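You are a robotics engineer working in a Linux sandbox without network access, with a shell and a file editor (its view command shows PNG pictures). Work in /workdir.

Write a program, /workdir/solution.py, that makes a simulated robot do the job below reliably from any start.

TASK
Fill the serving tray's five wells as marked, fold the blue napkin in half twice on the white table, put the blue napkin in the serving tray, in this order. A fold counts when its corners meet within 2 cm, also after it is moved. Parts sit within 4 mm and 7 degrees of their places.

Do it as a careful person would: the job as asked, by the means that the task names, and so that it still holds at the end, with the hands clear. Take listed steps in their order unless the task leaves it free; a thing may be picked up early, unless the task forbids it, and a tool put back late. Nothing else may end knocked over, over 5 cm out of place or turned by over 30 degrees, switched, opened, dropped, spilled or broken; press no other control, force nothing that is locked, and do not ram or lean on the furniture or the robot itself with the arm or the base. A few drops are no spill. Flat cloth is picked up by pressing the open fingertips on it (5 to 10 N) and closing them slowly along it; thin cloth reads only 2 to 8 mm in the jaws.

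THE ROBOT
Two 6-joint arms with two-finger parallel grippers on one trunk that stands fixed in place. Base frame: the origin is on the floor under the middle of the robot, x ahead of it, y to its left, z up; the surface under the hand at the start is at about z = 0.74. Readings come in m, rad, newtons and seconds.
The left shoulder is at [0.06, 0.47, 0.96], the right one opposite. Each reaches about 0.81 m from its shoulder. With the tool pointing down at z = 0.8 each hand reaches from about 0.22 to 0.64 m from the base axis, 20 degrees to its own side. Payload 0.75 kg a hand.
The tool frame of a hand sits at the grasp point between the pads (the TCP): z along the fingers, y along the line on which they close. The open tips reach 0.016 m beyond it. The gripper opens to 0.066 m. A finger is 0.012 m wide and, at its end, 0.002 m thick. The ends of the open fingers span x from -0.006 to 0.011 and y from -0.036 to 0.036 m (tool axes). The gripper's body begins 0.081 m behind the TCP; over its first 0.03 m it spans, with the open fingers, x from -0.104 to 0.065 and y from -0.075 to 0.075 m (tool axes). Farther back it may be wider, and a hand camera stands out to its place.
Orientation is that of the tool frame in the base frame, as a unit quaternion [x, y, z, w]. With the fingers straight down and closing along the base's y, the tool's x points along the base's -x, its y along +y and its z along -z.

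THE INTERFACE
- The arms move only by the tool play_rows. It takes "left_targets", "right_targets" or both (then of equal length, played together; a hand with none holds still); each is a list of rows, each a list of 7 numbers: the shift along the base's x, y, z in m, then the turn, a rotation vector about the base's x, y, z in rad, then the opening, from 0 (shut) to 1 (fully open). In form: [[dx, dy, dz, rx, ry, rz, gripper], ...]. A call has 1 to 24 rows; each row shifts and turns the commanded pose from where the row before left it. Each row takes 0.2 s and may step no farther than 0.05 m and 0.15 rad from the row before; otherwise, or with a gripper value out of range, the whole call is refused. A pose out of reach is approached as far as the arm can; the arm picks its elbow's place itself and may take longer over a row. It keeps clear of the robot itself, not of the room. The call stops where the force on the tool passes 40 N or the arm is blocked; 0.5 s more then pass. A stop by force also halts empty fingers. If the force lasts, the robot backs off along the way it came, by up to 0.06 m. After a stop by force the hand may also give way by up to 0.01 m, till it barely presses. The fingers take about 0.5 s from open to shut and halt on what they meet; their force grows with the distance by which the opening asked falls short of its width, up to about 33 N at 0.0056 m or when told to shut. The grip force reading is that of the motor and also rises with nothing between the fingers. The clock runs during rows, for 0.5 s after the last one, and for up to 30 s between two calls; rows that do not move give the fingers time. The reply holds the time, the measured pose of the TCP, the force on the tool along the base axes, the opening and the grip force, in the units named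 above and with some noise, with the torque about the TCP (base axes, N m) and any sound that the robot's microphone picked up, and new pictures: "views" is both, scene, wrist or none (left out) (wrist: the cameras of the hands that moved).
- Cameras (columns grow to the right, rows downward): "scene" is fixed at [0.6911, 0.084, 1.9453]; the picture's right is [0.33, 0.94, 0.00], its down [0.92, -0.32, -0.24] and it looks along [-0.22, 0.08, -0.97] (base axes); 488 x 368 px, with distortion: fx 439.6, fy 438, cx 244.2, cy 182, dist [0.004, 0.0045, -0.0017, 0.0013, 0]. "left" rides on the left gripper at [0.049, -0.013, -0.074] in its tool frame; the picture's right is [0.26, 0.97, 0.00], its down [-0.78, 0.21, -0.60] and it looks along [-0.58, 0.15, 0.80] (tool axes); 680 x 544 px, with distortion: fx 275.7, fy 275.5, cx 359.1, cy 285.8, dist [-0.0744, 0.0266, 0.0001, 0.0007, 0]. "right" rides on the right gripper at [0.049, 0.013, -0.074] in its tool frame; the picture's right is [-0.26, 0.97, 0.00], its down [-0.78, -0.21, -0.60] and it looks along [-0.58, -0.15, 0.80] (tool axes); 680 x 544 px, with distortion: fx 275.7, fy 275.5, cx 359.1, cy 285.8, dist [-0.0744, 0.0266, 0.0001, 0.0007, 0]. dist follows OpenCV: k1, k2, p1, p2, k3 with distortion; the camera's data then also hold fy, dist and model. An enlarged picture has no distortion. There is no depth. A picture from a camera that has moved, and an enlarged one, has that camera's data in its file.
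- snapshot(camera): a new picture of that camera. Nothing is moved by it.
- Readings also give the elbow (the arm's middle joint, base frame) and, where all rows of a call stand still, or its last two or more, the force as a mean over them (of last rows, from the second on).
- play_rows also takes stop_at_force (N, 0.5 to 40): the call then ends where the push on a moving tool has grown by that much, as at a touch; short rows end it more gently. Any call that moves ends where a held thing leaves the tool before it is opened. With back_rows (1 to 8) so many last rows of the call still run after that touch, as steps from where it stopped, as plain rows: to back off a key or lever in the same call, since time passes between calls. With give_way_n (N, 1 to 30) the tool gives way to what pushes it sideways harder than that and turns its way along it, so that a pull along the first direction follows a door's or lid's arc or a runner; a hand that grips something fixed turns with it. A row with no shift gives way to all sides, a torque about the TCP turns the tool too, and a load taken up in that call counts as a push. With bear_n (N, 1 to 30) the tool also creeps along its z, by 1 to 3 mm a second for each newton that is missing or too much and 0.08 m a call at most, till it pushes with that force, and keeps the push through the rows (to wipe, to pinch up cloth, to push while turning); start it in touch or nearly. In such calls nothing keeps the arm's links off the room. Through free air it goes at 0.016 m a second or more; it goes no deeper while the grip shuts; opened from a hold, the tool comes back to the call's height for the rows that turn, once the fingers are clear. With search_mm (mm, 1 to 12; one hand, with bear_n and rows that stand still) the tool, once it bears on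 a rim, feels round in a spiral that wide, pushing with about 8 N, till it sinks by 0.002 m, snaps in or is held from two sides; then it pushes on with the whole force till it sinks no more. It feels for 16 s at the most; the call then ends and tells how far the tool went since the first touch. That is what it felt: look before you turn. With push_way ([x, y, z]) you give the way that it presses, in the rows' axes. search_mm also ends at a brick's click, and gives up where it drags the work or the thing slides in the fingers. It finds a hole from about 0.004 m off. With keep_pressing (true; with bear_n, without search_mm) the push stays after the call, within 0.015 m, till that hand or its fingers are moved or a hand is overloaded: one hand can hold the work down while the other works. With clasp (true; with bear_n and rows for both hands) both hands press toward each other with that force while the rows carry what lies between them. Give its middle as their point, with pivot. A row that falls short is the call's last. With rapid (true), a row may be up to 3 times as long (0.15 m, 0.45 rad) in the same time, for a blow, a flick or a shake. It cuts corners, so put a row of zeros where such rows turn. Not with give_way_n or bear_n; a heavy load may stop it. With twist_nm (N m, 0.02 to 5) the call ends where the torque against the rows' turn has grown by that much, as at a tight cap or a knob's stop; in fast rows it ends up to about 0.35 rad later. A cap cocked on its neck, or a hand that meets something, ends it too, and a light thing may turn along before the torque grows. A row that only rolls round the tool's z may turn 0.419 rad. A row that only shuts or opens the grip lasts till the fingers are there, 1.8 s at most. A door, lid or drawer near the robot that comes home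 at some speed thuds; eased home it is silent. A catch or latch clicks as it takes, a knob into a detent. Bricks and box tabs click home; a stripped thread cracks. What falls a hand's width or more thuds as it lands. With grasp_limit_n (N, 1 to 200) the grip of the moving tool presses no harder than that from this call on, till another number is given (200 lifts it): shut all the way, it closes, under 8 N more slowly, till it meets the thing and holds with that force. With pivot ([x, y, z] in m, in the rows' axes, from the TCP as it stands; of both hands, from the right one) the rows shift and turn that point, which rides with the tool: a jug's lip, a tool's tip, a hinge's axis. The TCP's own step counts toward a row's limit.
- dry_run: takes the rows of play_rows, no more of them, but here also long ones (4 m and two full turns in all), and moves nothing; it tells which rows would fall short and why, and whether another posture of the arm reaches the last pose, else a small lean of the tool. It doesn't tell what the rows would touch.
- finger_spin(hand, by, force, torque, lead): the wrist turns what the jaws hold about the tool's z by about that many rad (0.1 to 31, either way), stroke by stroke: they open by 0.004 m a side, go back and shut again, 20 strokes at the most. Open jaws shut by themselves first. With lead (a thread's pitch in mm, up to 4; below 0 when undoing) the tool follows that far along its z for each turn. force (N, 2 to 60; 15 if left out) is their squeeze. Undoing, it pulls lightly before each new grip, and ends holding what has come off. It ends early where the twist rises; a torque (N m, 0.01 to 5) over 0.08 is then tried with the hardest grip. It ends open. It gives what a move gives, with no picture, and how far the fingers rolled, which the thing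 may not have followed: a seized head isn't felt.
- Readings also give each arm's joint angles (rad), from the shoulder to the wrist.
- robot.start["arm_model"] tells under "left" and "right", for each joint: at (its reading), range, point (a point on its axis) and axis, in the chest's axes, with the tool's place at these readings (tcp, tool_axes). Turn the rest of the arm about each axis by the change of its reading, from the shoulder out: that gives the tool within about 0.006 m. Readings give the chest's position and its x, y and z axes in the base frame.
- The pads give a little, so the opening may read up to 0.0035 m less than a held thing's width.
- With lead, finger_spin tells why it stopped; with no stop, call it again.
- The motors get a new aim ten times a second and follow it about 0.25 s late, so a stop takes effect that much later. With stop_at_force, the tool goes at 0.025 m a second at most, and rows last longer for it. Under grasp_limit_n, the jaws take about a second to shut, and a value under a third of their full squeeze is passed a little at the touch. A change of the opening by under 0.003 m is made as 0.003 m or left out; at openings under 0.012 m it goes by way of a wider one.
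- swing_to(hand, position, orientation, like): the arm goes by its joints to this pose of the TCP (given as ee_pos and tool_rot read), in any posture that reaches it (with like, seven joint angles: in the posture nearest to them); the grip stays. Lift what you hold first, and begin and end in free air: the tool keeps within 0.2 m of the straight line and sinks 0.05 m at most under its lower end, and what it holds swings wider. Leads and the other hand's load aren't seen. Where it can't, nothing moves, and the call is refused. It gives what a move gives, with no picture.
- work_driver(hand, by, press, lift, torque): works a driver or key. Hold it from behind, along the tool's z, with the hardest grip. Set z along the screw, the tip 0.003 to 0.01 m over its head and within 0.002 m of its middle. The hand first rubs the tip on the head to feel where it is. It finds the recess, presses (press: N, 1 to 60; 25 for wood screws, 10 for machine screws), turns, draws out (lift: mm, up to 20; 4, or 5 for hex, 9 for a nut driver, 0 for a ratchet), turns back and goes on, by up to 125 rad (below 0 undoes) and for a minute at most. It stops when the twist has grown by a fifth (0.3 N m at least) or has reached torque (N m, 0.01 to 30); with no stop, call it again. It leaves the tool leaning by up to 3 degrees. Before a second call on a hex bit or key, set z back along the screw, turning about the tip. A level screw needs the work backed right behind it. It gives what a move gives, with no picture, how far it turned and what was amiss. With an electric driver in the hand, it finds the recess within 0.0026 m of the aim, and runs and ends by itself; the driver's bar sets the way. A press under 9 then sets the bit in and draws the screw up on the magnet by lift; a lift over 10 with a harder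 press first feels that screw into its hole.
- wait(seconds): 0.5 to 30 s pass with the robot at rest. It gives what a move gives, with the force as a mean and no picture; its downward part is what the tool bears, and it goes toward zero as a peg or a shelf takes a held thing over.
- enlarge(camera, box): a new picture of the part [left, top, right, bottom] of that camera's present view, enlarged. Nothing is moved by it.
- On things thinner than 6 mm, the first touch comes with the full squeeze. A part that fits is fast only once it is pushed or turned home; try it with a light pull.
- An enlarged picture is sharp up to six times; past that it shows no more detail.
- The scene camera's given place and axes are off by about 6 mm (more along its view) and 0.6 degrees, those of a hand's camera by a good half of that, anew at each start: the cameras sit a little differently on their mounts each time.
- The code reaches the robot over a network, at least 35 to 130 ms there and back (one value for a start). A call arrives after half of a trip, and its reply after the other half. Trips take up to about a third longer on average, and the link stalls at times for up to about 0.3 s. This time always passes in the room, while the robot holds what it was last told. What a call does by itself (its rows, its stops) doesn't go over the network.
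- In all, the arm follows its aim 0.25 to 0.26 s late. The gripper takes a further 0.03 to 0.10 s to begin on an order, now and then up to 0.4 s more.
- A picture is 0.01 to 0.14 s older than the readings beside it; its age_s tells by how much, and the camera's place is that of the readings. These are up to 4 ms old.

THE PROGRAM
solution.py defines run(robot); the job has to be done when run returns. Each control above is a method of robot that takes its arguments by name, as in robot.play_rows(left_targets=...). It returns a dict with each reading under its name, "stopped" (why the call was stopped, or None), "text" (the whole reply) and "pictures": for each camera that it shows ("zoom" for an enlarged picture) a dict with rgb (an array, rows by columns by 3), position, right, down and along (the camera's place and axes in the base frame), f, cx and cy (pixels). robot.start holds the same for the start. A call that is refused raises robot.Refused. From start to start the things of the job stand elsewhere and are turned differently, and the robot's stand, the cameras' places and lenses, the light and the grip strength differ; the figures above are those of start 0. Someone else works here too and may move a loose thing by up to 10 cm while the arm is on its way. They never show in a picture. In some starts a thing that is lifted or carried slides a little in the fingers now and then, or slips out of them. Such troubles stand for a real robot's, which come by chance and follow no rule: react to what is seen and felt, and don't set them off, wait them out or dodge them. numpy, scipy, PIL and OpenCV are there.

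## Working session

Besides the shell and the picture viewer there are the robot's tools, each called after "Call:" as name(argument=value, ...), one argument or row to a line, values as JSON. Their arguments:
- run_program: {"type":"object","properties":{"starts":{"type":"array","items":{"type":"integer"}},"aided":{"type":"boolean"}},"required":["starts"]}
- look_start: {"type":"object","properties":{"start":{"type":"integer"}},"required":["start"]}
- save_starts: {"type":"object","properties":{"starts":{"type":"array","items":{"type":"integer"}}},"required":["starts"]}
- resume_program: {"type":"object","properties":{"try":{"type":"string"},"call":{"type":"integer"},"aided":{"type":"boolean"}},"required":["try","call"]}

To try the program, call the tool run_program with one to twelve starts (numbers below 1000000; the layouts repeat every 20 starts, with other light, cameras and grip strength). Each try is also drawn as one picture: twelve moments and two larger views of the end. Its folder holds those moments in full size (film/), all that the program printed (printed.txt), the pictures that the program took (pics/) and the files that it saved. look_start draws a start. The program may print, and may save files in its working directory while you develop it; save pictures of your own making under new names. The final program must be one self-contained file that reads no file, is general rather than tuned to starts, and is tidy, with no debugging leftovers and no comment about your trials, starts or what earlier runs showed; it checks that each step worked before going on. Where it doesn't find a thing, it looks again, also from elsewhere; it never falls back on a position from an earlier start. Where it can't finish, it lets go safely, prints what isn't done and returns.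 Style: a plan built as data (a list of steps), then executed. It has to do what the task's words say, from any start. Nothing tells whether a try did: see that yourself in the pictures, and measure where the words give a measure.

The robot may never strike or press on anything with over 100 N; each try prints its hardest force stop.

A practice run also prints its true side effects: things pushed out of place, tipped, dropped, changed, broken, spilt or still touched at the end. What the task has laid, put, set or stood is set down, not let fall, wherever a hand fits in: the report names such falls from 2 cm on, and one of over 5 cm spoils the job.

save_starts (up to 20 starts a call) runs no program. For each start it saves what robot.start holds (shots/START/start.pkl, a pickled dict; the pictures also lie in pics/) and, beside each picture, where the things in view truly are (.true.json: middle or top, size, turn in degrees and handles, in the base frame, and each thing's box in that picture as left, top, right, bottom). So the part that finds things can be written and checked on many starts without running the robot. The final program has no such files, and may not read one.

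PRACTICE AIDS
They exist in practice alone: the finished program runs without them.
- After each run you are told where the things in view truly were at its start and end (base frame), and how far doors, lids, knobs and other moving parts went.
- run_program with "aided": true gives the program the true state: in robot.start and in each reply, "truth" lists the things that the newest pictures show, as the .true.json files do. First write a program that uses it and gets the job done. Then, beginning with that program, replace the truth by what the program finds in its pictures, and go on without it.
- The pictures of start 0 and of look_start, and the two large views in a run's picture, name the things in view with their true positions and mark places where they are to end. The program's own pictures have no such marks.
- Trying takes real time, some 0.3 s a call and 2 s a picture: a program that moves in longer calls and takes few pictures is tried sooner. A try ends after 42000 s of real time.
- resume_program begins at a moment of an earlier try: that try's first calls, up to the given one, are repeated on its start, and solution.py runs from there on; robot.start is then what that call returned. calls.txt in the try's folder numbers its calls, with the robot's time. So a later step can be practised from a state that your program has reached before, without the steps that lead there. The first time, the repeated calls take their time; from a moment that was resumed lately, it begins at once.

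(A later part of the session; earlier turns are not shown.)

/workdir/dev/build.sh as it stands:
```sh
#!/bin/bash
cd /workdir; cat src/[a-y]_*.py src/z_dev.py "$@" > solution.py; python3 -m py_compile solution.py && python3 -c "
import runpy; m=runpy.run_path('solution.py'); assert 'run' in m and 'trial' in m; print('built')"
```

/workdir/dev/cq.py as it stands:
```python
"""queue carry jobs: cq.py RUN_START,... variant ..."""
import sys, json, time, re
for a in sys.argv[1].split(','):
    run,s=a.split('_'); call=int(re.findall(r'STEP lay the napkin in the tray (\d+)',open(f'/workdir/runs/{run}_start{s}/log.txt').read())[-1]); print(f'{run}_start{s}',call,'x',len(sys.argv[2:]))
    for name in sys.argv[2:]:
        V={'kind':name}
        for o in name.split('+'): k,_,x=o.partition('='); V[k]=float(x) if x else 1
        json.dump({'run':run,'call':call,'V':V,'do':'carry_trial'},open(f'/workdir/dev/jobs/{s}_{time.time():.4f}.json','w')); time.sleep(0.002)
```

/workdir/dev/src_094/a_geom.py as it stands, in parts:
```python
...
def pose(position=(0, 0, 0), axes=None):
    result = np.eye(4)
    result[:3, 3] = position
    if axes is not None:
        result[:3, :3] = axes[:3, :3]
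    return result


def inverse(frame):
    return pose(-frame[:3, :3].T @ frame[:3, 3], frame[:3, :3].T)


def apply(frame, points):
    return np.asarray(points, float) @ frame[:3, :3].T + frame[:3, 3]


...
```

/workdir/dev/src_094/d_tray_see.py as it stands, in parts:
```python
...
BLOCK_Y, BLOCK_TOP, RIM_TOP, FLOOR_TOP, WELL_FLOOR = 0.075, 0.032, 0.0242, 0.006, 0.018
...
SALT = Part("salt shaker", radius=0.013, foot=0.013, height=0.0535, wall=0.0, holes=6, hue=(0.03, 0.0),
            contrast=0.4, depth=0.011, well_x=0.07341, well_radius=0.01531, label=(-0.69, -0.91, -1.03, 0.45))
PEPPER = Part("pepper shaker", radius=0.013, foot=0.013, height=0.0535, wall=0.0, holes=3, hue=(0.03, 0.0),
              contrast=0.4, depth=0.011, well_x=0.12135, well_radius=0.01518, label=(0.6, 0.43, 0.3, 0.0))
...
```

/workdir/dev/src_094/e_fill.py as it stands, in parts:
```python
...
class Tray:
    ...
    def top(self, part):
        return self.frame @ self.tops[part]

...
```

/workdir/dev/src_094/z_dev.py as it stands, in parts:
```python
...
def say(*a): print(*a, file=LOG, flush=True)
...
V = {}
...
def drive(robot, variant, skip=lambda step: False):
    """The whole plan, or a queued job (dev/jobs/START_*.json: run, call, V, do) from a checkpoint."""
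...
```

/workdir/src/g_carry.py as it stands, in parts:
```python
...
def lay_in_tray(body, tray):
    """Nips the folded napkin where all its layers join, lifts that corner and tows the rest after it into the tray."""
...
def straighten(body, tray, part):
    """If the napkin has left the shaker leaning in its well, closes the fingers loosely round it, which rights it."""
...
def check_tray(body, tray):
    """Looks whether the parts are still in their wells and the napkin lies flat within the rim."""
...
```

```bash
cd /workdir && grep -n "STEP\|towed\|UPRIGHT\|TOW\|tow" runs/094_start354/log.txt | tail -20; cat dev/e22.py; sed -n 1,115p src/z_dev.py
```

```text
99:STEP stand the dip pot in its well 26
178:STEP stand the salt shaker in its well 47
229:STEP stand the pepper shaker in its well 61
316:STEP stand the juice glass in its well 92
403:STEP fold the napkin in half 115
433:STEP take the folded napkin's open corner 134
450:STEP fold the napkin in half again 145
491:STEP lay the napkin in the tray 173
512:TOWED 0 tip [389, 17, 4] plan 147 is 150 len 205 z 2 spread 13 w 2.8
514:TOWED 7 tip [416, 96, 107] plan 118 is 121 len 143 z 2 spread 14 w 2.8
516:TOWED 15 tip [429, 191, 172] plan 101 is 111 len 64 z 1 spread 12 w 2.8
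518:TOWED 23 tip [440, 284, 169] plan 91 is 94 len 122 z 1 spread 17 w 2.8
520:TOWED 31 tip [468, 376, 127] plan 82 is 82 len 177 z 38 spread 29 w 2.8
522:TOWED 39 tip [529, 444, 72] plan 64 is 62 len 175 z 28 spread 30 w 2.8
524:TOWED 46 tip [593, 479, 21] plan 51 is 51 len 205 z 8 spread 32 w 2.9
528:STEP see that the salt shaker still stands upright 191
531:UPRIGHT? salt shaker [np.float64(0.88), np.float32(0.68)] [0]
532:STEP see that the pepper shaker still stands upright 192
535:UPRIGHT? pepper shaker [np.float64(0.19), np.float32(0.41)] [25]
536:STEP check the filled tray 193
def nip_trial(body, tray, weave):
    V["depths"] = V["depths"][:V.get("tries", 1)]
    try: take_closed_corner(body, weave); print("CAUGHT", round(1e3 * body.right.width, 1))
    except Trouble as t: print("MISSED", t)
def trial(robot): drive(robot, lambda s: {})


# ---- development aids
import time, os, pickle
np.set_printoptions(precision=1, suppress=True, linewidth=200)
T0 = time.time()
CALLS = [0]
TRUTH = {}
LOG = open("log.txt", "w") if "runs" in os.getcwd() else None
def say(*a): print(*a, file=LOG, flush=True)
def note(*a): say("   ", *a)
def trace(body, reply, plans):
    odd = [l for l in reply["text"].split("\n") if not l.startswith(("left_", "right_", "chest", "t:")) and "joints allow" not in l]
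    o = f'[{CALLS[0]}] t={reply["t"]:.1f} ({time.time()-T0:.0f})'
    for arm in plans: o += f' | {arm.name[0]} {1e3*arm.tool[:3,3]} e{1e3*gap(arm.aim,arm.reading)[:3]} F{arm.force.round()} w{1e3*arm.width:.1f}'
    say(o, *odd, reply["stopped"] or "")
class Spy:
    def __init__(s, robot):
        s._r = robot; s.start = robot.start; s.Refused = robot.Refused; s.log = [("start", {}, robot.start)]; s._see(robot.start)
    def _see(s, r):
        seen = set()
        for t in r.get("truth") or []:
            if t["name"] not in seen: TRUTH[t["name"]] = t; seen.add(t["name"])
    def __getattr__(s, name):
        def call(**k):
            r = getattr(s._r, name)(**k); CALLS[0] += 1; s._see(r)
            if LOG: pickle.dump((name, k, {a: b for a, b in r.items() if a != "pictures"}), open("calls.pkl", "ab"))
            return r
        return call
def keep(kind, view, part, top, across=None, path="kept.pkl"):
    if LOG or path != "kept.pkl": pickle.dump(dict(kind=kind, call=CALLS[0], part=part.name, camera=view.camera.copy(), top=top, across=across, hidden=cv2.imencode(".png", view.hidden)[1], truth=next((t for n, t in TRUTH.items() if part.name in n and "label" not in n and "well" not in n and "tilt" in t), None)), open(path, "ab"))
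def nap(tag=""):
    t = TRUTH.get("blue napkin")
    if t is None: return
    c = np.array(t["own_corners"]); d = lambda i, j: round(1e3 * np.linalg.norm(c[i] - c[j]))
    say("    NAPKIN", tag, (1e3 * c).round().astype(int).tolist(), t["top_z"], t["lies_open"], "d03 d12 d01 d23 d02 d13", d(0, 3), d(1, 2), d(0, 1), d(2, 3), d(0, 2), d(1, 3)); return c
def start_number():
    import re
    return int(re.search(r"start(\d+)", os.getcwd()).group(1))
V = {}
SEEN = [np.eye(3)[:2]]
def corners(): return np.array(TRUTH["blue napkin"]["own_corners"])
def seen_corners():
    c = corners(); return np.c_[np.c_[c[:, :2], np.ones(4)] @ SEEN[0].T, c[:, 2]]
def similar(a, b):
    a, b = a @ [1, 1j], b @ [1, 1j]; k = np.vdot(a - a.mean(), b - b.mean()) / np.vdot(a - a.mean(), a - a.mean()); t = b.mean() - k * a.mean()
    return np.array([[k.real, -k.imag, t.real], [k.imag, k.real, t.imag]])
def map_truth(weave):
    if not TRUTH: return
    seen = weave.at(HALF_SIDE * np.array([-1, -1, 1, 1]), HALF_SIDE * np.array([1, -1, -1, 1]))[:, :2]
    SEEN[0] = similar(corners()[:, :2], seen)
    note("truth map residual", 1e3 * (seen_corners()[:, :2] - seen).ravel())
def ints(x): return np.round(1e3 * np.asarray(x)).astype(int).tolist()
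def state(tag, arm, goal, frame):
    if not TRUTH: return
    axes = frame[:3, :3].T
    say("AT", tag, "tip off", ints(axes @ (lower_tip(arm) - goal)), "corners from goal", ints((seen_corners() - on_table(goal)) @ axes.T), "top", TRUTH["blue napkin"]["top_z"], "w", round(1e3 * arm.width, 1))
def spread(tag, frame=np.eye(4)):
    if not TRUTH: return
    c = seen_corners(); w = np.linalg.norm(c[:, None] - c, axis=2).max()
    say("SPREAD", tag, round(1e3 * w), ints((c - on_table(c[1:3].mean(0))) @ frame[:3, :3]), "at", ints(c[1:3].mean(0)[:2]), "top", TRUTH["blue napkin"]["top_z"], TRUTH["blue napkin"]["lies_open"])
def towed(arm, frame, index):
    if not TRUTH: return
    c = seen_corners(); tip = apply(arm.tool, TIP); line = tip - c.mean(0); w = np.linalg.norm(c[:, None] - c, axis=2).max()
    say("TOWED", index, "tip", ints(tip - UP * TABLE_Z), "plan", round(np.degrees(heading(frame[:3, 1]))), "is", round(np.degrees(heading(line))), "len", ints(np.linalg.norm(line[:2])), "z", ints(c[:, 2].mean() - TABLE_Z), "spread", ints(w), "w", round(1e3 * arm.width, 1))
def hands(body):
    B = np.r_[HAND_BOXES, [[[-0.027, -0.06, -0.068], [0.027, 0.06, -0.04]]]]; P = np.concatenate([grid(*np.linspace(lo, hi, 5).T) for lo, hi in B]); a, b = body.left.tool, body.right.tool
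    note("hands", round(1e3 * min(box_distance(apply(inverse(a) @ b, P), B), box_distance(apply(inverse(b) @ a, P), B))), ints(apply(b, TIP) - apply(a, TIP)), np.degrees(body.left.angles[3:]).round(), np.degrees(body.right.angles[3:]).round())
def run(robot):
    try: trial(robot)
    except Trouble as t: say("TROUBLE", t)
    except Exception:
        import traceback; say("CRASH", traceback.format_exc())
        if LOG is None: raise
class Keeper(pickle.Pickler):
    def persistent_id(s, o):
        if isinstance(o, Spy): return "robot"
        if isinstance(o, Part): return "part:" + o.name
        if isinstance(o, type) and globals().get(o.__name__) is o and o.__module__ == Part.__module__: return "class:" + o.__name__
def checkpoint(path, index, body, tray, weave):
    body.overview._blurred = {}
    with open(path, "wb") as f: Keeper(f).dump((index, body, tray, weave, SEEN[0], CALLS[0], dict(TRUTH)))
def restore(path, spy):
    class Loader(pickle.Unpickler):
        def persistent_load(s, p):
            return spy if p == "robot" else next(x for x in PARTS if x.name == p[5:]) if p.startswith("part:") else globals()[p[6:]]
    index, body, tray, weave, SEEN[0], CALLS[0], truth = Loader(open(path, "rb")).load()
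    TRUTH.update(truth)
    return index, body, tray, weave
def drive(robot, variant, skip=lambda step: False):
    """The whole plan, or a queued job (dev/jobs/START_*.json: run, call, V, do) from a checkpoint."""
    import glob, json
    s = start_number(); spy = Spy(robot); plan = make_plan(); first = 0; job = None
    V.update(json.load(open("/workdir/dev/V.json")))
    if robot.start["t"] > 0:
        for f in sorted(glob.glob(f"/workdir/dev/jobs/{s}_*.json")):
            try: os.rename(f, f + ".taken"); job = json.load(open(f + ".taken")); break
            except OSError: pass
        first, body, tray, weave = restore(f"/workdir/runs/{job['run']}_start{s}/ck_{job['call']}.pkl", spy)
        plan = [step._replace(things=(weave,)) if step.things and isinstance(step.things[0], Weave) else step for step in plan]
        V.update(job["V"]); say("JOB", job)
        if job.get("do"): return globals()[job["do"]](body, tray, weave)
    else:
        if LOG: pickle.dump(robot.start, open("start.pkl", "wb"))
        body, tray, weave = Body(spy), Tray(), plan[6].things[0]; V.update(variant(s))
    say("VARIANT", V)
    for index, step in list(enumerate(plan))[first:(job or {}).get("until")]:
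        if not job and skip(step): continue
        say("STEP", step.what, CALLS[0])
        if LOG and not job: checkpoint(f"ck_{CALLS[0]}.pkl", index, body, tray, weave)
        try: step.action(body, tray, *step.things)
        except Trouble as t:
            if step.action is not fill_well: raise
            say("TROUBLE", t)
    say("DONE")
```

```bash
cd /workdir && cat > dev/e36.py <<'E'
_towing, _bay = towing, bay_frame
def towing_heights(tray, frames):
    ways = np.r_[0, np.cumsum(np.linalg.norm(np.diff([frame[:3, 3] for frame in frames], axis=0), axis=1))]
    needs = np.full(len(frames), 0.07)
    for index in np.flatnonzero(ways < ways[-1] - 0.1):
        for part in tray.tops:
            aside, ahead, height = apply(inverse(frames[index]), tray.top(part)[:3, 3])
            if abs(aside) < 0.1 + part.radius and -0.06 - part.radius - V.get("behind", 0) / 1e3 < ahead < 0.02 + part.radius:
                needs[index] = max(needs[index], min(V.get("cap", 170) / 1e3, height + V.get("over", 40) / 1e3 + 0.7 * abs(aside)))
    heights = (needs - V.get("slope", 70) / 100 * abs(ways - ways[:, None])).max(1)
    return np.minimum(heights, np.minimum(0.035 + 1.2 * ways, FLOOR_TOP + 0.012 + 0.9 * (ways[-1] - ways)))
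def towing(start, end, sweep): return _towing(start, end, V.get("sweep", sweep * 1e3) / 1e3)
def bay_frame(tray): return pose(V.get("shift", 0) / 1e3 * tray.frame[:3, 0]) @ _bay(tray)
def carry_trial(body, tray, weave):
    say("STEP lay the (job)", V.get("kind")); lay_in_tray(body, tray)
    for part in (SALT, PEPPER): straighten(body, tray, part)
    check_tray(body, tray)
def trial(robot): drive(robot, lambda s: {})
E
dev/build.sh dev/e36.py; ls dev/jobs | grep -v taken; python3 dev/cq.py 094_354 base; cat dev/tw.py; ls -d runs/09*_start{*4,*7} runs/08*_start{*4,*7}
```

```text
built
094_start354 173 x 1
"""tow summary: tw.py RUN [v]"""
import sys,re,glob
for d in sorted(glob.glob(f'/workdir/runs/{sys.argv[1]}_start*'),key=lambda x:int(x.split('start')[-1])):
    t=open(d+'/log.txt').read(); s=int(d.split('start')[-1]); t=t[t.rfind('STEP lay the'):]
    m=re.findall(r'TOWED (\d+) tip (\[.*?\]) plan (\S+) is (\S+) len (\S+) z (\S+) spread (\S+) w (\S+)',t)
    f=re.search(r'FINAL (.*)',t); room=re.search(r'room (.*)',t)
    print(s,'L%d'%(s%20),'room',room and room.group(1),'lag',*[int(x[3])-int(x[2]) for x in m],'| spr',*[x[6] for x in m],'| w',*[x[7] for x in m[::3]],'|',f and f.group(1).replace(',',''),*re.findall(r'TROUBLE.*|CRASH.*',t))
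    if len(sys.argv)>2:
        for x in m: print('    ',*x)
runs/080_start387
runs/081_start387
runs/082_start387
runs/083_start354
runs/083_start357
runs/083_start407
runs/085_start354
runs/086_start357
runs/090_start357
runs/091_start357
runs/092_start357
runs/093_start374
runs/093_start377
runs/093_start427
runs/094_start354
runs/094_start357
```

Call:
resume_program(
  try="094_start354",
  call=173,
  aided=true,
)

```text
start 354: the program ran to its end; ended at 372 s after 30 calls; force stops 0; side effects: none; picture: runs/095_start354/film.png
truly, at the start (base frame, m): serving tray middle [0.528, 0.38, 0.756], turned -174.0 degrees; juice glass middle [0.442, 0.38, 0.786], turned -174.0 degrees; green dip pot middle [0.476, 0.48, 0.769], turned -174.0 degrees; yellow butter pot middle [0.576, 0.491, 0.767], turned -174.0 degrees; white salt shaker middle [0.621, 0.4, 0.773], turned -174.0 degrees; black pepper shaker middle [0.537, 0.391, 0.773], turned -174.0 degrees; blue napkin middle [0.434, -0.046, 0.74], its own corners [[0.232, 0.123, 0.741], [0.268, -0.239, 0.741], [0.627, -0.209, 0.741], [0.59, 0.152, 0.741]], 100% lying open; white table top [0.52, 0.13, 0.74], turned -90.0 degrees; serving tray top [0.523, 0.421, 0.746], turned -174.0 degrees
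truly, at the end (base frame, m): serving tray middle [0.528, 0.38, 0.756], turned -174.0 degrees; juice glass middle [0.653, 0.264, 0.798], turned -174.0 degrees; green dip pot middle [0.585, 0.258, 0.781], turned 150.0 degrees; yellow butter pot middle [0.521, 0.25, 0.779], turned 163.0 degrees; white salt shaker middle [0.47, 0.244, 0.785], turned 161.0 degrees; black pepper shaker middle [0.421, 0.238, 0.785], turned 166.0 degrees; blue napkin middle [0.528, 0.415, 0.75], its own corners [[0.452, 0.314, 0.747], [0.457, 0.308, 0.747], [0.455, 0.325, 0.748], [0.45, 0.329, 0.748]], 26% lying open; white table top [0.52, 0.13, 0.74], turned -90.0 degrees; serving tray top [0.523, 0.421, 0.746], turned -174.0 degrees; yellow screw cap middle [0.28, -0.493, 0.757], turned 0.0 degrees; red screw cap middle [0.28, -0.428, 0.757], turned 0.0 degrees; blue screw cap middle [0.28, -0.558, 0.757], turned 0.0 degrees; white dripper middle [0.355, -0.501, 0.76], turned 0.0 degrees; white dripper middle [0.355, -0.453, 0.76], turned 0.0 degrees; white dripper middle [0.355, -0.549, 0.76], turned 0.0 degrees; green screw cap middle [0.28, -0.623, 0.757], turned 0.0 degrees
```

```bash
cd /workdir && grep "TOWED\|UPRIGHT\|SPREAD\|FINAL\|TROUBLE" runs/095_start354/log.txt; for r in 093_start374 093_start427 094_start354; do grep "TOWED" runs/$r/log.txt; done; ls runs/095_start354/pics | head -40
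```

```text
SPREAD before carry 13 [[8, -8, 2], [0, 3, 1], [0, -3, 1], [-3, -10, 2]] at [562, -85] top 0.767 0.26
TOWED 0 tip [390, 18, 4] plan 147 is 148 len 203 z 2 spread 14 w 2.6
TOWED 7 tip [415, 97, 106] plan 118 is 122 len 144 z 2 spread 14 w 2.6
TOWED 15 tip [428, 191, 172] plan 101 is 103 len 65 z 1 spread 16 w 2.6
TOWED 23 tip [440, 284, 169] plan 91 is 92 len 122 z 1 spread 17 w 2.6
TOWED 31 tip [467, 375, 127] plan 82 is 79 len 176 z 34 spread 23 w 2.6
TOWED 39 tip [529, 443, 72] plan 64 is 62 len 174 z 31 spread 20 w 2.6
TOWED 46 tip [591, 479, 21] plan 51 is 53 len 206 z 8 spread 23 w 2.6
UPRIGHT? salt shaker [np.float64(0.89), np.float32(0.69)] [0]
UPRIGHT? pepper shaker [np.float64(0.19), np.float32(0.37)] [26]
UPRIGHT? pepper shaker [np.float64(0.8), np.float32(0.73)] [0]
SPREAD END 22 [[-4, -3, 7], [1, -9, 7], [-1, 9, 8], [-6, 13, 8]] at [470, 311] top 0.777 0.26
FINAL seated 5 margins [46, 30] [53, 9] sides [177, 187] off [9, -4] turn 2
TOWED 0 tip [387, 40, 4] plan 142 is 143 len 207 z 2 spread 9 w 4.3
TOWED 7 tip [409, 120, 124] plan 116 is 123 len 125 z 2 spread 10 w 2.6
TOWED 15 tip [416, 215, 171] plan 101 is 119 len 85 z 2 spread 13 w 2.6
TOWED 23 tip [428, 308, 168] plan 91 is 95 len 129 z 4 spread 12 w 2.4
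TOWED 30 tip [449, 383, 116] plan 83 is 81 len 177 z 68 spread 20 w 2.4
TOWED 37 tip [505, 448, 73] plan 67 is 63 len 175 z 25 spread 14 w 2.4
TOWED 44 tip [574, 483, 23] plan 52 is 49 len 202 z 8 spread 18 w 2.6
TOWED 0 tip [386, 66, 4] plan 143 is 143 len 205 z 2 spread 9 w 4.1
TOWED 7 tip [385, 149, 117] plan 122 is 126 len 130 z 2 spread 8 w 3.9
TOWED 15 tip [362, 241, 153] plan 113 is 110 len 97 z 2 spread 9 w 3.9
TOWED 23 tip [349, 342, 154] plan 104 is 105 len 143 z 2 spread 11 w 3.9
TOWED 31 tip [364, 434, 88] plan 92 is 88 len 146 z 68 spread 15 w 3.9
TOWED 39 tip [439, 485, 72] plan 64 is 58 len 177 z 29 spread 15 w 3.7
TOWED 47 tip [521, 499, 20] plan 42 is 40 len 210 z 8 spread 13 w 3.9
TOWED 0 tip [389, 17, 4] plan 147 is 150 len 205 z 2 spread 13 w 2.8
TOWED 7 tip [416, 96, 107] plan 118 is 121 len 143 z 2 spread 14 w 2.8
TOWED 15 tip [429, 191, 172] plan 101 is 111 len 64 z 1 spread 12 w 2.8
TOWED 23 tip [440, 284, 169] plan 91 is 94 len 122 z 1 spread 17 w 2.8
TOWED 31 tip [468, 376, 127] plan 82 is 82 len 177 z 38 spread 29 w 2.8
TOWED 39 tip [529, 444, 72] plan 64 is 62 len 175 z 28 spread 30 w 2.8
TOWED 46 tip [593, 479, 21] plan 51 is 51 len 205 z 8 spread 32 w 2.9
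207_zoom.json
207_zoom.png
209_scene.json
209_scene.png
210_zoom.json
210_zoom.png
212_scene.json
212_scene.png
213_zoom.json
213_zoom.png
214_left.json
214_left.png
216_left.json
216_left.png
217_left.json
217_left.png
218_left.json
218_left.png
219_left.json
219_left.png
221_left.json
221_left.png
222_left.json
222_left.png
223_left.json
223_left.png
224_left.json
224_left.png
225_left.json
225_left.png
226_left.json
226_left.png
227_left.json
227_left.png
228_left.json
228_left.png
231_left.json
231_left.png
233_left.json
233_left.png
```

```bash
cd /workdir && python3 dev/cq.py 094_354 cap=240+over=120+behind=80 shift=35+sweep=420 cap=300+over=200+behind=60+slope=120
```

```text
094_start354 173 x 3
```

Call:
resume_program(
  try="094_start354",
  call=173,
  aided=true,
)

```text
start 354: the program ran to its end; ended at 366 s after 26 calls; force stops 0; side effects: none; picture: runs/096_start354/film.png
truly, at the start (base frame, m): serving tray middle [0.528, 0.38, 0.756], turned -174.0 degrees; juice glass middle [0.442, 0.38, 0.786], turned -174.0 degrees; green dip pot middle [0.476, 0.48, 0.769], turned -174.0 degrees; yellow butter pot middle [0.576, 0.491, 0.767], turned -174.0 degrees; white salt shaker middle [0.621, 0.4, 0.773], turned -174.0 degrees; black pepper shaker middle [0.537, 0.391, 0.773], turned -174.0 degrees; blue napkin middle [0.434, -0.046, 0.74], its own corners [[0.232, 0.123, 0.741], [0.268, -0.239, 0.741], [0.627, -0.209, 0.741], [0.59, 0.152, 0.741]], 100% lying open; white table top [0.52, 0.13, 0.74], turned -90.0 degrees; serving tray top [0.523, 0.421, 0.746], turned -174.0 degrees
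truly, at the end (base frame, m): serving tray middle [0.528, 0.38, 0.756], turned -174.0 degrees; juice glass middle [0.653, 0.264, 0.798], turned -174.0 degrees; green dip pot middle [0.585, 0.258, 0.781], turned 150.0 degrees; yellow butter pot middle [0.521, 0.25, 0.779], turned 163.0 degrees; white salt shaker middle [0.47, 0.244, 0.785], turned 161.0 degrees; black pepper shaker middle [0.42, 0.239, 0.785], turned 163.0 degrees; blue napkin middle [0.515, 0.428, 0.757], its own corners [[0.43, 0.339, 0.747], [0.455, 0.336, 0.747], [0.443, 0.347, 0.747], [0.429, 0.354, 0.749]], 21% lying open; white table top [0.52, 0.13, 0.74], turned -90.0 degrees; serving tray top [0.523, 0.421, 0.746], turned -174.0 degrees; yellow screw cap middle [0.28, -0.493, 0.757], turned 0.0 degrees; red screw cap middle [0.28, -0.428, 0.757], turned 0.0 degrees; blue screw cap middle [0.28, -0.558, 0.757], turned 0.0 degrees; white dripper middle [0.355, -0.501, 0.76], turned 0.0 degrees; white dripper middle [0.355, -0.453, 0.76], turned 0.0 degrees; white dripper middle [0.355, -0.549, 0.76], turned 0.0 degrees; green screw cap middle [0.28, -0.623, 0.757], turned 0.0 degrees
```

Call:
resume_program(
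  try="094_start354",
  call=173,
  aided=true,
)

```text
start 354: the program ran to its end; ended at 366 s after 26 calls; force stops 0; side effects: none; picture: runs/097_start354/film.png
truly, at the start (base frame, m): serving tray middle [0.528, 0.38, 0.756], turned -174.0 degrees; juice glass middle [0.442, 0.38, 0.786], turned -174.0 degrees; green dip pot middle [0.476, 0.48, 0.769], turned -174.0 degrees; yellow butter pot middle [0.576, 0.491, 0.767], turned -174.0 degrees; white salt shaker middle [0.621, 0.4, 0.773], turned -174.0 degrees; black pepper shaker middle [0.537, 0.391, 0.773], turned -174.0 degrees; blue napkin middle [0.434, -0.046, 0.74], its own corners [[0.232, 0.123, 0.741], [0.268, -0.239, 0.741], [0.627, -0.209, 0.741], [0.59, 0.152, 0.741]], 100% lying open; white table top [0.52, 0.13, 0.74], turned -90.0 degrees; serving tray top [0.523, 0.421, 0.746], turned -174.0 degrees
truly, at the end (base frame, m): serving tray middle [0.528, 0.38, 0.756], turned -174.0 degrees; juice glass middle [0.653, 0.264, 0.798], turned -174.0 degrees; green dip pot middle [0.585, 0.258, 0.781], turned 150.0 degrees; yellow butter pot middle [0.521, 0.25, 0.779], turned 163.0 degrees; white salt shaker middle [0.47, 0.244, 0.785], turned 161.0 degrees; black pepper shaker middle [0.42, 0.239, 0.785], turned 163.0 degrees; blue napkin middle [0.488, 0.42, 0.75], its own corners [[0.4, 0.329, 0.748], [0.4, 0.329, 0.747], [0.402, 0.337, 0.748], [0.402, 0.343, 0.749]], 26% lying open; white table top [0.52, 0.13, 0.74], turned -90.0 degrees; serving tray top [0.523, 0.421, 0.746], turned -174.0 degrees; yellow screw cap middle [0.28, -0.493, 0.757], turned 0.0 degrees; blue screw cap middle [0.28, -0.558, 0.757], turned 0.0 degrees; red screw cap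 middle [0.28, -0.428, 0.757], turned 0.0 degrees; white dripper middle [0.355, -0.501, 0.76], turned 0.0 degrees; white dripper middle [0.355, -0.453, 0.76], turned 0.0 degrees; white dripper middle [0.355, -0.549, 0.76], turned 0.0 degrees; green screw cap middle [0.28, -0.623, 0.757], turned 0.0 degrees
```

Call:
resume_program(
  try="094_start354",
  call=173,
  aided=true,
)

```text
start 354: the program ran to its end; ended at 366 s after 26 calls; force stops 0; side effects: none; picture: runs/098_start354/film.png
truly, at the start (base frame, m): serving tray middle [0.528, 0.38, 0.756], turned -174.0 degrees; juice glass middle [0.442, 0.38, 0.786], turned -174.0 degrees; green dip pot middle [0.476, 0.48, 0.769], turned -174.0 degrees; yellow butter pot middle [0.576, 0.491, 0.767], turned -174.0 degrees; white salt shaker middle [0.621, 0.4, 0.773], turned -174.0 degrees; black pepper shaker middle [0.537, 0.391, 0.773], turned -174.0 degrees; blue napkin middle [0.434, -0.046, 0.74], its own corners [[0.232, 0.123, 0.741], [0.268, -0.239, 0.741], [0.627, -0.209, 0.741], [0.59, 0.152, 0.741]], 100% lying open; white table top [0.52, 0.13, 0.74], turned -90.0 degrees; serving tray top [0.523, 0.421, 0.746], turned -174.0 degrees
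truly, at the end (base frame, m): serving tray middle [0.528, 0.38, 0.756], turned -174.0 degrees; juice glass middle [0.653, 0.264, 0.798], turned -174.0 degrees; green dip pot middle [0.585, 0.258, 0.781], turned 150.0 degrees; yellow butter pot middle [0.521, 0.25, 0.779], turned 163.0 degrees; white salt shaker middle [0.47, 0.244, 0.785], turned 161.0 degrees; black pepper shaker middle [0.42, 0.239, 0.785], turned 163.0 degrees; blue napkin middle [0.518, 0.444, 0.76], its own corners [[0.474, 0.358, 0.749], [0.464, 0.365, 0.751], [0.451, 0.381, 0.75], [0.477, 0.369, 0.748]], 20% lying open; white table top [0.52, 0.13, 0.74], turned -90.0 degrees; serving tray top [0.523, 0.421, 0.746], turned -174.0 degrees; yellow screw cap middle [0.28, -0.493, 0.757], turned 0.0 degrees; blue screw cap middle [0.28, -0.558, 0.757], turned 0.0 degrees; red screw cap middle [0.28, -0.428, 0.757], turned 0.0 degrees; white dripper middle [0.355, -0.501, 0.76], turned 0.0 degrees; white dripper middle [0.355, -0.453, 0.76], turned 0.0 degrees; white dripper middle [0.355, -0.549, 0.76], turned 0.0 degrees; green screw cap middle [0.28, -0.623, 0.757], turned 0.0 degrees
```

```bash
cd /workdir && for r in 096 097 098; do grep -h "STEP lay\|TOWED\|UPRIGHT\|SPREAD END\|FINAL\|TROUBLE\|CRASH" runs/${r}_start354/log.txt | sed 's/np.float[0-9]*//g'; done
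```

```text
STEP lay the (job) cap=240+over=120+behind=80
TOWED 0 tip [390, 17, 5] plan 147 is 148 len 205 z 1 spread 13 w 3.7
TOWED 7 tip [416, 97, 121] plan 118 is 116 len 132 z 1 spread 15 w 3.4
TOWED 15 tip [429, 192, 235] plan 101 is 128 len 22 z 14 spread 27 w 3.4
TOWED 23 tip [440, 284, 242] plan 91 is 94 len 79 z 36 spread 29 w 3.4
TOWED 31 tip [468, 376, 176] plan 82 is 91 len 80 z 14 spread 32 w 3.4
TOWED 39 tip [529, 445, 91] plan 64 is 68 len 160 z 14 spread 33 w 3.4
TOWED 46 tip [592, 479, 21] plan 51 is 45 len 196 z 9 spread 33 w 3.5
UPRIGHT? salt shaker [(0.89), (0.68)] [0]
UPRIGHT? pepper shaker [(0.82), (0.72)] [0]
SPREAD END 32 [[-19, -2, 7], [6, -6, 7], [-6, 6, 7], [-20, 13, 9]] at [463, 337] top 0.788 0.21
FINAL seated 5 margins [54, 30] [40, 39] sides [190, 159] off [-8, -2] turn 1
STEP lay the (job) shift=35+sweep=420
TOWED 0 tip [389, 19, 4] plan 147 is 148 len 207 z 1 spread 12 w 4.6
TOWED 8 tip [368, 104, 133] plan 128 is 133 len 114 z 1 spread 12 w 2.4
TOWED 16 tip [361, 196, 172] plan 111 is 111 len 64 z 1 spread 13 w 2.4
TOWED 24 tip [375, 282, 172] plan 96 is 61 len 68 z 1 spread 13 w 2.4
TOWED 32 tip [418, 362, 125] plan 79 is 56 len 139 z 1 spread 13 w 2.4
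TOWED 40 tip [490, 417, 72] plan 59 is 45 len 185 z 4 spread 13 w 2.4
TOWED 48 tip [556, 475, 21] plan 51 is 46 len 202 z 8 spread 15 w 2.5
UPRIGHT? salt shaker [(0.89), (0.67)] [0]
UPRIGHT? pepper shaker [(0.8), (0.72)] [0]
SPREAD END 14 [[-1, -4, 8], [-1, -4, 7], [1, 4, 8], [1, 10, 9]] at [414, 328] top 0.778 0.26
FINAL seated 5 margins [87, 15] [12, 22] sides [178, 181] off [-3, 1] turn -4
STEP lay the (job) cap=300+over=200+behind=60+slope=120
TOWED 0 tip [391, 18, 4] plan 147 is 149 len 205 z 2 spread 13 w 3.2
TOWED 7 tip [415, 98, 123] plan 118 is 123 len 127 z 1 spread 12 w 2.9
TOWED 15 tip [428, 193, 236] plan 101 is 175 len 24 z 25 spread 26 w 2.9
TOWED 23 tip [440, 286, 259] plan 91 is -136 len 37 z 44 spread 27 w 2.9
TOWED 31 tip [466, 378, 174] plan 82 is 134 len 23 z 10 spread 33 w 2.9
TOWED 39 tip [529, 444, 89] plan 64 is 60 len 94 z 10 spread 32 w 2.9
TOWED 46 tip [592, 481, 20] plan 51 is 47 len 161 z 10 spread 31 w 3.4
UPRIGHT? salt shaker [(0.9), (0.7)] [0]
UPRIGHT? pepper shaker [(0.82), (0.71)] [0]
SPREAD END 33 [[17, -15, 9], [7, -8, 11], [-7, 8, 10], [20, -4, 8]] at [472, 368] top 0.812 0.2
FINAL seated 5 margins [53, -13] [57, 49] sides [177, 170] off [-25, 7] turn -17
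```

```bash
cd /workdir && python3 dev/cq.py 093_374,093_427 shift=35+sweep=420 shift=25+sweep=520; python3 dev/cq.py 094_354 shift=25+sweep=520
```

```text
093_start374 134 x 2
093_start427 130 x 2
094_start354 173 x 1
```

Call:
resume_program(
  try="094_start354",
  call=173,
  aided=true,
)

```text
start 354: the program ran to its end; ended at 367 s after 26 calls; force stops 0; side effects: none; picture: runs/099_start354/film.png
truly, at the start (base frame, m): serving tray middle [0.528, 0.38, 0.756], turned -174.0 degrees; juice glass middle [0.442, 0.38, 0.786], turned -174.0 degrees; green dip pot middle [0.476, 0.48, 0.769], turned -174.0 degrees; yellow butter pot middle [0.576, 0.491, 0.767], turned -174.0 degrees; white salt shaker middle [0.621, 0.4, 0.773], turned -174.0 degrees; black pepper shaker middle [0.537, 0.391, 0.773], turned -174.0 degrees; blue napkin middle [0.434, -0.046, 0.74], its own corners [[0.232, 0.123, 0.741], [0.268, -0.239, 0.741], [0.627, -0.209, 0.741], [0.59, 0.152, 0.741]], 100% lying open; white table top [0.52, 0.13, 0.74], turned -90.0 degrees; serving tray top [0.523, 0.421, 0.746], turned -174.0 degrees
truly, at the end (base frame, m): serving tray middle [0.528, 0.38, 0.756], turned -174.0 degrees; juice glass middle [0.653, 0.264, 0.798], turned -174.0 degrees; green dip pot middle [0.585, 0.258, 0.781], turned 150.0 degrees; yellow butter pot middle [0.521, 0.25, 0.779], turned 163.0 degrees; white salt shaker middle [0.47, 0.244, 0.785], turned 161.0 degrees; black pepper shaker middle [0.42, 0.239, 0.785], turned 163.0 degrees; blue napkin middle [0.499, 0.423, 0.75], its own corners [[0.411, 0.334, 0.748], [0.41, 0.333, 0.747], [0.412, 0.341, 0.748], [0.413, 0.347, 0.749]], 25% lying open; white table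 top [0.52, 0.13, 0.74], turned -90.0 degrees; serving tray top [0.523, 0.421, 0.746], turned -174.0 degrees; yellow screw cap middle [0.28, -0.493, 0.757], turned 0.0 degrees; blue screw cap middle [0.28, -0.558, 0.757], turned 0.0 degrees; red screw cap middle [0.28, -0.428, 0.757], turned 0.0 degrees; white dripper middle [0.355, -0.501, 0.76], turned 0.0 degrees; white dripper middle [0.355, -0.453, 0.76], turned 0.0 degrees; white dripper middle [0.355, -0.549, 0.76], turned 0.0 degrees; green screw cap middle [0.28, -0.623, 0.757], turned 0.0 degrees
```

Call:
resume_program(
  try="093_start374",
  call=134,
  aided=true,
)

```text
start 374: the program ran to its end; ended at 301 s after 26 calls; force stops 0; side effects: none; picture: runs/100_start374/film.png
truly, at the start (base frame, m): serving tray middle [0.528, 0.38, 0.756], turned -174.0 degrees; juice glass middle [0.442, 0.38, 0.786], turned -174.0 degrees; green dip pot middle [0.476, 0.48, 0.769], turned -174.0 degrees; yellow butter pot middle [0.576, 0.491, 0.767], turned -174.0 degrees; white salt shaker middle [0.621, 0.4, 0.773], turned -174.0 degrees; black pepper shaker middle [0.537, 0.391, 0.773], turned -174.0 degrees; blue napkin middle [0.434, -0.046, 0.74], its own corners [[0.232, 0.123, 0.741], [0.268, -0.239, 0.741], [0.627, -0.209, 0.741], [0.59, 0.152, 0.741]], 100% lying open; white table top [0.52, 0.13, 0.74], turned -90.0 degrees; serving tray top [0.523, 0.421, 0.746], turned -174.0 degrees
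truly, at the end (base frame, m): serving tray middle [0.528, 0.38, 0.756], turned -174.0 degrees; juice glass middle [0.654, 0.265, 0.798], turned -176.0 degrees; green dip pot middle [0.584, 0.257, 0.781], turned 139.0 degrees; yellow butter pot middle [0.521, 0.251, 0.779], turned 163.0 degrees; white salt shaker middle [0.468, 0.245, 0.785], turned 162.0 degrees; black pepper shaker middle [0.422, 0.239, 0.785], turned 161.0 degrees; blue napkin middle [0.492, 0.422, 0.751], its own corners [[0.412, 0.33, 0.749], [0.404, 0.329, 0.747], [0.406, 0.336, 0.748], [0.416, 0.339, 0.749]], 26% lying open; white table top [0.52, 0.13, 0.74], turned -90.0 degrees; serving tray top [0.523, 0.421, 0.746], turned -174.0 degrees; yellow screw cap middle [0.28, -0.493, 0.757], turned 0.0 degrees; red screw cap middle [0.28, -0.428, 0.757], turned 0.0 degrees; blue screw cap middle [0.28, -0.558, 0.757], turned 0.0 degrees; white dripper middle [0.355, -0.501, 0.76], turned 0.0 degrees; white dripper middle [0.355, -0.453, 0.76], turned 0.0 degrees; white dripper middle [0.355, -0.549, 0.76], turned 0.0 degrees; green screw cap middle [0.28, -0.623, 0.757], turned 0.0 degrees
```

Call:
resume_program(
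  try="093_start374",
  call=134,
  aided=true,
)

```text
start 374: the program ran to its end; ended at 302 s after 26 calls; force stops 0; side effects: none; picture: runs/101_start374/film.png
truly, at the start (base frame, m): serving tray middle [0.528, 0.38, 0.756], turned -174.0 degrees; juice glass middle [0.442, 0.38, 0.786], turned -174.0 degrees; green dip pot middle [0.476, 0.48, 0.769], turned -174.0 degrees; yellow butter pot middle [0.576, 0.491, 0.767], turned -174.0 degrees; white salt shaker middle [0.621, 0.4, 0.773], turned -174.0 degrees; black pepper shaker middle [0.537, 0.391, 0.773], turned -174.0 degrees; blue napkin middle [0.434, -0.046, 0.74], its own corners [[0.232, 0.123, 0.741], [0.268, -0.239, 0.741], [0.627, -0.209, 0.741], [0.59, 0.152, 0.741]], 100% lying open; white table top [0.52, 0.13, 0.74], turned -90.0 degrees; serving tray top [0.523, 0.421, 0.746], turned -174.0 degrees
truly, at the end (base frame, m): serving tray middle [0.528, 0.38, 0.756], turned -174.0 degrees; juice glass middle [0.654, 0.265, 0.798], turned -176.0 degrees; green dip pot middle [0.584, 0.257, 0.781], turned 139.0 degrees; yellow butter pot middle [0.521, 0.251, 0.779], turned 163.0 degrees; white salt shaker middle [0.468, 0.245, 0.785], turned 162.0 degrees; black pepper shaker middle [0.422, 0.239, 0.785], turned 161.0 degrees; blue napkin middle [0.5, 0.427, 0.75], its own corners [[0.41, 0.348, 0.749], [0.406, 0.343, 0.747], [0.408, 0.353, 0.748], [0.411, 0.358, 0.749]], 25% lying open; white table top [0.52, 0.13, 0.74], turned -90.0 degrees; serving tray top [0.523, 0.421, 0.746], turned -174.0 degrees; yellow screw cap middle [0.28, -0.493, 0.757], turned 0.0 degrees; red screw cap middle [0.28, -0.428, 0.757], turned 0.0 degrees; blue screw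 cap middle [0.28, -0.558, 0.757], turned 0.0 degrees; white dripper middle [0.355, -0.501, 0.76], turned 0.0 degrees; white dripper middle [0.355, -0.453, 0.76], turned 0.0 degrees; white dripper middle [0.355, -0.549, 0.76], turned 0.0 degrees; green screw cap middle [0.28, -0.623, 0.757], turned 0.0 degrees
```

Call:
resume_program(
  try="093_start427",
  call=130,
  aided=true,
)

```text
start 427: the program ran to its end; ended at 293 s after 26 calls; force stops 0; side effects: none; picture: runs/102_start427/film.png
truly, at the start (base frame, m): serving tray middle [0.461, 0.385, 0.756], turned 177.0 degrees; juice glass middle [0.377, 0.399, 0.786], turned 177.0 degrees; green dip pot middle [0.427, 0.492, 0.769], turned 177.0 degrees; yellow butter pot middle [0.526, 0.487, 0.767], turned 177.0 degrees; white salt shaker middle [0.557, 0.39, 0.773], turned 177.0 degrees; black pepper shaker middle [0.472, 0.394, 0.773], turned 177.0 degrees; blue napkin middle [0.481, -0.078, 0.74], its own corners [[0.306, 0.119, 0.741], [0.288, -0.244, 0.741], [0.647, -0.268, 0.741], [0.665, 0.094, 0.741]], 100% lying open; white table top [0.57, 0.13, 0.74], turned -90.0 degrees; serving tray top [0.463, 0.426, 0.746], turned 177.0 degrees
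truly, at the end (base frame, m): serving tray middle [0.461, 0.385, 0.756], turned 177.0 degrees; juice glass middle [0.565, 0.252, 0.798], turned 159.0 degrees; green dip pot middle [0.496, 0.255, 0.781], turned 142.0 degrees; yellow butter pot middle [0.434, 0.257, 0.779], turned 154.0 degrees; white salt shaker middle [0.381, 0.26, 0.785], turned 153.0 degrees; black pepper shaker middle [0.333, 0.263, 0.785], turned 151.0 degrees; blue napkin middle [0.416, 0.438, 0.75], its own corners [[0.318, 0.383, 0.769], [0.313, 0.375, 0.77], [0.313, 0.381, 0.772], [0.319, 0.392, 0.768]], 27% lying open; white table top [0.57, 0.13, 0.74], turned -90.0 degrees; serving tray top [0.463, 0.426, 0.746], turned 177.0 degrees; yellow screw cap middle [0.33, -0.493, 0.757], turned 0.0 degrees; blue screw cap middle [0.33, -0.558, 0.757], turned 0.0 degrees; red screw cap middle [0.33, -0.428, 0.757], turned 0.0 degrees; green screw cap middle [0.33, -0.623, 0.757], turned 0.0 degrees; white dripper middle [0.405, -0.549, 0.76], turned 0.0 degrees; white dripper middle [0.405, -0.453, 0.76], turned 0.0 degrees; dripper stand middle [0.405, -0.525, 0.748], turned -90.0 degrees
```

Call:
resume_program(
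  try="093_start427",
  call=130,
  aided=true,
)

```text
start 427: the program ran to its end; ended at 293 s after 26 calls; force stops 0; side effects: none; picture: runs/103_start427/film.png
truly, at the start (base frame, m): serving tray middle [0.461, 0.385, 0.756], turned 177.0 degrees; juice glass middle [0.377, 0.399, 0.786], turned 177.0 degrees; green dip pot middle [0.427, 0.492, 0.769], turned 177.0 degrees; yellow butter pot middle [0.526, 0.487, 0.767], turned 177.0 degrees; white salt shaker middle [0.557, 0.39, 0.773], turned 177.0 degrees; black pepper shaker middle [0.472, 0.394, 0.773], turned 177.0 degrees; blue napkin middle [0.481, -0.078, 0.74], its own corners [[0.306, 0.119, 0.741], [0.288, -0.244, 0.741], [0.647, -0.268, 0.741], [0.665, 0.094, 0.741]], 100% lying open; white table top [0.57, 0.13, 0.74], turned -90.0 degrees; serving tray top [0.463, 0.426, 0.746], turned 177.0 degrees
truly, at the end (base frame, m): serving tray middle [0.461, 0.385, 0.756], turned 177.0 degrees; juice glass middle [0.565, 0.252, 0.798], turned 159.0 degrees; green dip pot middle [0.496, 0.255, 0.781], turned 142.0 degrees; yellow butter pot middle [0.434, 0.257, 0.779], turned 154.0 degrees; white salt shaker middle [0.381, 0.26, 0.785], turned 153.0 degrees; black pepper shaker middle [0.333, 0.263, 0.785], turned 151.0 degrees; blue napkin middle [0.427, 0.439, 0.752], its own corners [[0.324, 0.395, 0.761], [0.319, 0.397, 0.767], [0.318, 0.401, 0.769], [0.325, 0.404, 0.759]], 26% lying open; white table top [0.57, 0.13, 0.74], turned -90.0 degrees; serving tray top [0.463, 0.426, 0.746], turned 177.0 degrees; yellow screw cap middle [0.33, -0.493, 0.757], turned 0.0 degrees; blue screw cap middle [0.33, -0.558, 0.757], turned 0.0 degrees; red screw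 cap middle [0.33, -0.428, 0.757], turned 0.0 degrees; green screw cap middle [0.33, -0.623, 0.757], turned 0.0 degrees; white dripper middle [0.405, -0.549, 0.76], turned 0.0 degrees; white dripper middle [0.405, -0.453, 0.76], turned 0.0 degrees; dripper stand middle [0.405, -0.525, 0.748], turned -90.0 degrees
```

```bash
cd /workdir && for r in 099 100 101 102 103; do ls -d runs/${r}_*; grep -h "STEP lay\|TOWED\|UPRIGHT\|SPREAD END\|FINAL\|TROUBLE\|CRASH" runs/${r}_start*/log.txt | sed 's/np.float[0-9]*//g'; done
```

```text
runs/099_start354
STEP lay the (job) shift=25+sweep=520
TOWED 0 tip [390, 17, 4] plan 147 is 149 len 207 z 1 spread 12 w 4.4
TOWED 8 tip [347, 98, 108] plan 133 is 139 len 146 z 1 spread 12 w 2.4
TOWED 17 tip [337, 199, 172] plan 113 is 104 len 57 z 1 spread 13 w 2.4
TOWED 25 tip [370, 280, 166] plan 92 is 55 len 68 z 1 spread 12 w 2.4
TOWED 33 tip [426, 349, 147] plan 71 is 38 len 114 z 1 spread 13 w 2.4
TOWED 41 tip [504, 406, 81] plan 55 is 38 len 182 z 10 spread 12 w 2.4
TOWED 49 tip [568, 476, 21] plan 51 is 45 len 201 z 8 spread 15 w 2.5
UPRIGHT? salt shaker [(0.9), (0.68)] [0]
UPRIGHT? pepper shaker [(0.8), (0.74)] [0]
SPREAD END 15 [[0, -3, 8], [-1, -4, 7], [1, 4, 8], [2, 10, 9]] at [425, 332] top 0.778 0.25
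FINAL seated 5 margins [75, 13] [23, 22] sides [178, 181] off [-3, 3] turn -5
runs/100_start374
STEP lay the (job) shift=35+sweep=420
TOWED 0 tip [387, 39, 3] plan 142 is 144 len 207 z 2 spread 8 w 4.1
TOWED 7 tip [362, 119, 129] plan 127 is 138 len 121 z 2 spread 9 w 2.6
TOWED 15 tip [347, 217, 166] plan 111 is 111 len 84 z 2 spread 9 w 2.4
TOWED 23 tip [368, 316, 156] plan 94 is 65 len 92 z 2 spread 10 w 2.4
TOWED 30 tip [414, 381, 96] plan 76 is 59 len 167 z 2 spread 10 w 2.4
TOWED 37 tip [479, 427, 72] plan 58 is 47 len 178 z 15 spread 20 w 2.4
TOWED 44 tip [539, 481, 20] plan 52 is 49 len 200 z 9 spread 17 w 2.4
UPRIGHT? salt shaker [(0.87), (0.69)] [0]
UPRIGHT? pepper shaker [(0.81), (0.72)] [0]
SPREAD END 16 [[7, -2, 9], [-1, -4, 7], [1, 4, 8], [11, 7, 9]] at [402, 329] top 0.781 0.26
FINAL seated 5 margins [82, 16] [14, 29] sides [183, 182] off [-3, 5] turn -2
runs/101_start374
STEP lay the (job) shift=25+sweep=520
TOWED 0 tip [387, 40, 4] plan 142 is 144 len 205 z 2 spread 8 w 3.6
TOWED 7 tip [346, 106, 116] plan 134 is 141 len 136 z 2 spread 9 w 3.1
TOWED 15 tip [321, 198, 172] plan 118 is 107 len 58 z 2 spread 10 w 3.1
TOWED 23 tip [353, 291, 165] plan 95 is 48 len 63 z 2 spread 11 w 2.4
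TOWED 31 tip [415, 358, 132] plan 71 is 36 len 131 z 2 spread 11 w 2.4
TOWED 39 tip [491, 416, 74] plan 54 is 38 len 176 z 14 spread 13 w 2.4
TOWED 47 tip [550, 480, 21] plan 52 is 43 len 196 z 8 spread 17 w 2.4
UPRIGHT? salt shaker [(0.88), (0.69)] [0]
UPRIGHT? pepper shaker [(0.82), (0.69)] [0]
SPREAD END 16 [[3, 0, 9], [-1, -5, 7], [1, 5, 8], [4, 10, 9]] at [404, 345] top 0.779 0.25
FINAL seated 5 margins [74, 2] [18, 29] sides [180, 181] off [-9, 10] turn -7
runs/102_start427
STEP lay the (job) shift=35+sweep=420
TOWED 0 tip [384, 68, 4] plan 143 is 143 len 207 z 2 spread 8 w 4.6
TOWED 8 tip [338, 146, 135] plan 133 is 140 len 114 z 2 spread 8 w 4.4
TOWED 17 tip [290, 246, 171] plan 123 is 123 len 83 z 2 spread 9 w 4.4
TOWED 26 tip [277, 354, 134] plan 108 is 91 len 157 z 2 spread 10 w 4.1
TOWED 34 tip [323, 436, 72] plan 83 is 38 len 128 z -76 spread 23 w 4.1
TOWED 42 tip [416, 462, 71] plan 51 is 20 len 187 z 2 spread 18 w 4.1
TOWED 50 tip [487, 501, 19] plan 42 is 29 len 207 z 29 spread 18 w 4.6
UPRIGHT? salt shaker [(0.82), (0.75)] [0]
UPRIGHT? pepper shaker [(0.74), (0.75)] [0]
SPREAD END 18 [[5, 5, 29], [0, -3, 30], [0, 3, 32], [6, 14, 28]] at [303, 397] top 0.783 0.27
FINAL seated 5 margins [91, 2] [-13, 21] sides [189, 180] off [-19, -5] turn -11
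runs/103_start427
STEP lay the (job) shift=25+sweep=520
TOWED 0 tip [386, 66, 4] plan 143 is 144 len 205 z 2 spread 8 w 4.6
TOWED 8 tip [323, 140, 119] plan 138 is 146 len 133 z 2 spread 9 w 4.1
TOWED 17 tip [265, 235, 171] plan 127 is 126 len 72 z 2 spread 10 w 4.1
TOWED 26 tip [257, 340, 133] plan 108 is 75 len 130 z -9 spread 10 w 3.9
TOWED 35 tip [327, 418, 73] plan 76 is 15 len 119 z -83 spread 21 w 3.9
TOWED 43 tip [418, 447, 71] plan 48 is 8 len 187 z 1 spread 15 w 3.9
TOWED 51 tip [496, 500, 20] plan 42 is 24 len 202 z 24 spread 12 w 4.1
UPRIGHT? salt shaker [(0.82), (0.78)] [0]
UPRIGHT? pepper shaker [(0.75), (0.76)] [0]
SPREAD END 13 [[6, -4, 21], [1, -2, 27], [-1, 2, 29], [7, 5, 19]] at [308, 418] top 0.782 0.26
FINAL seated 5 margins [82, -7] [-8, 25] sides [191, 176] off [-25, -2] turn -15
```

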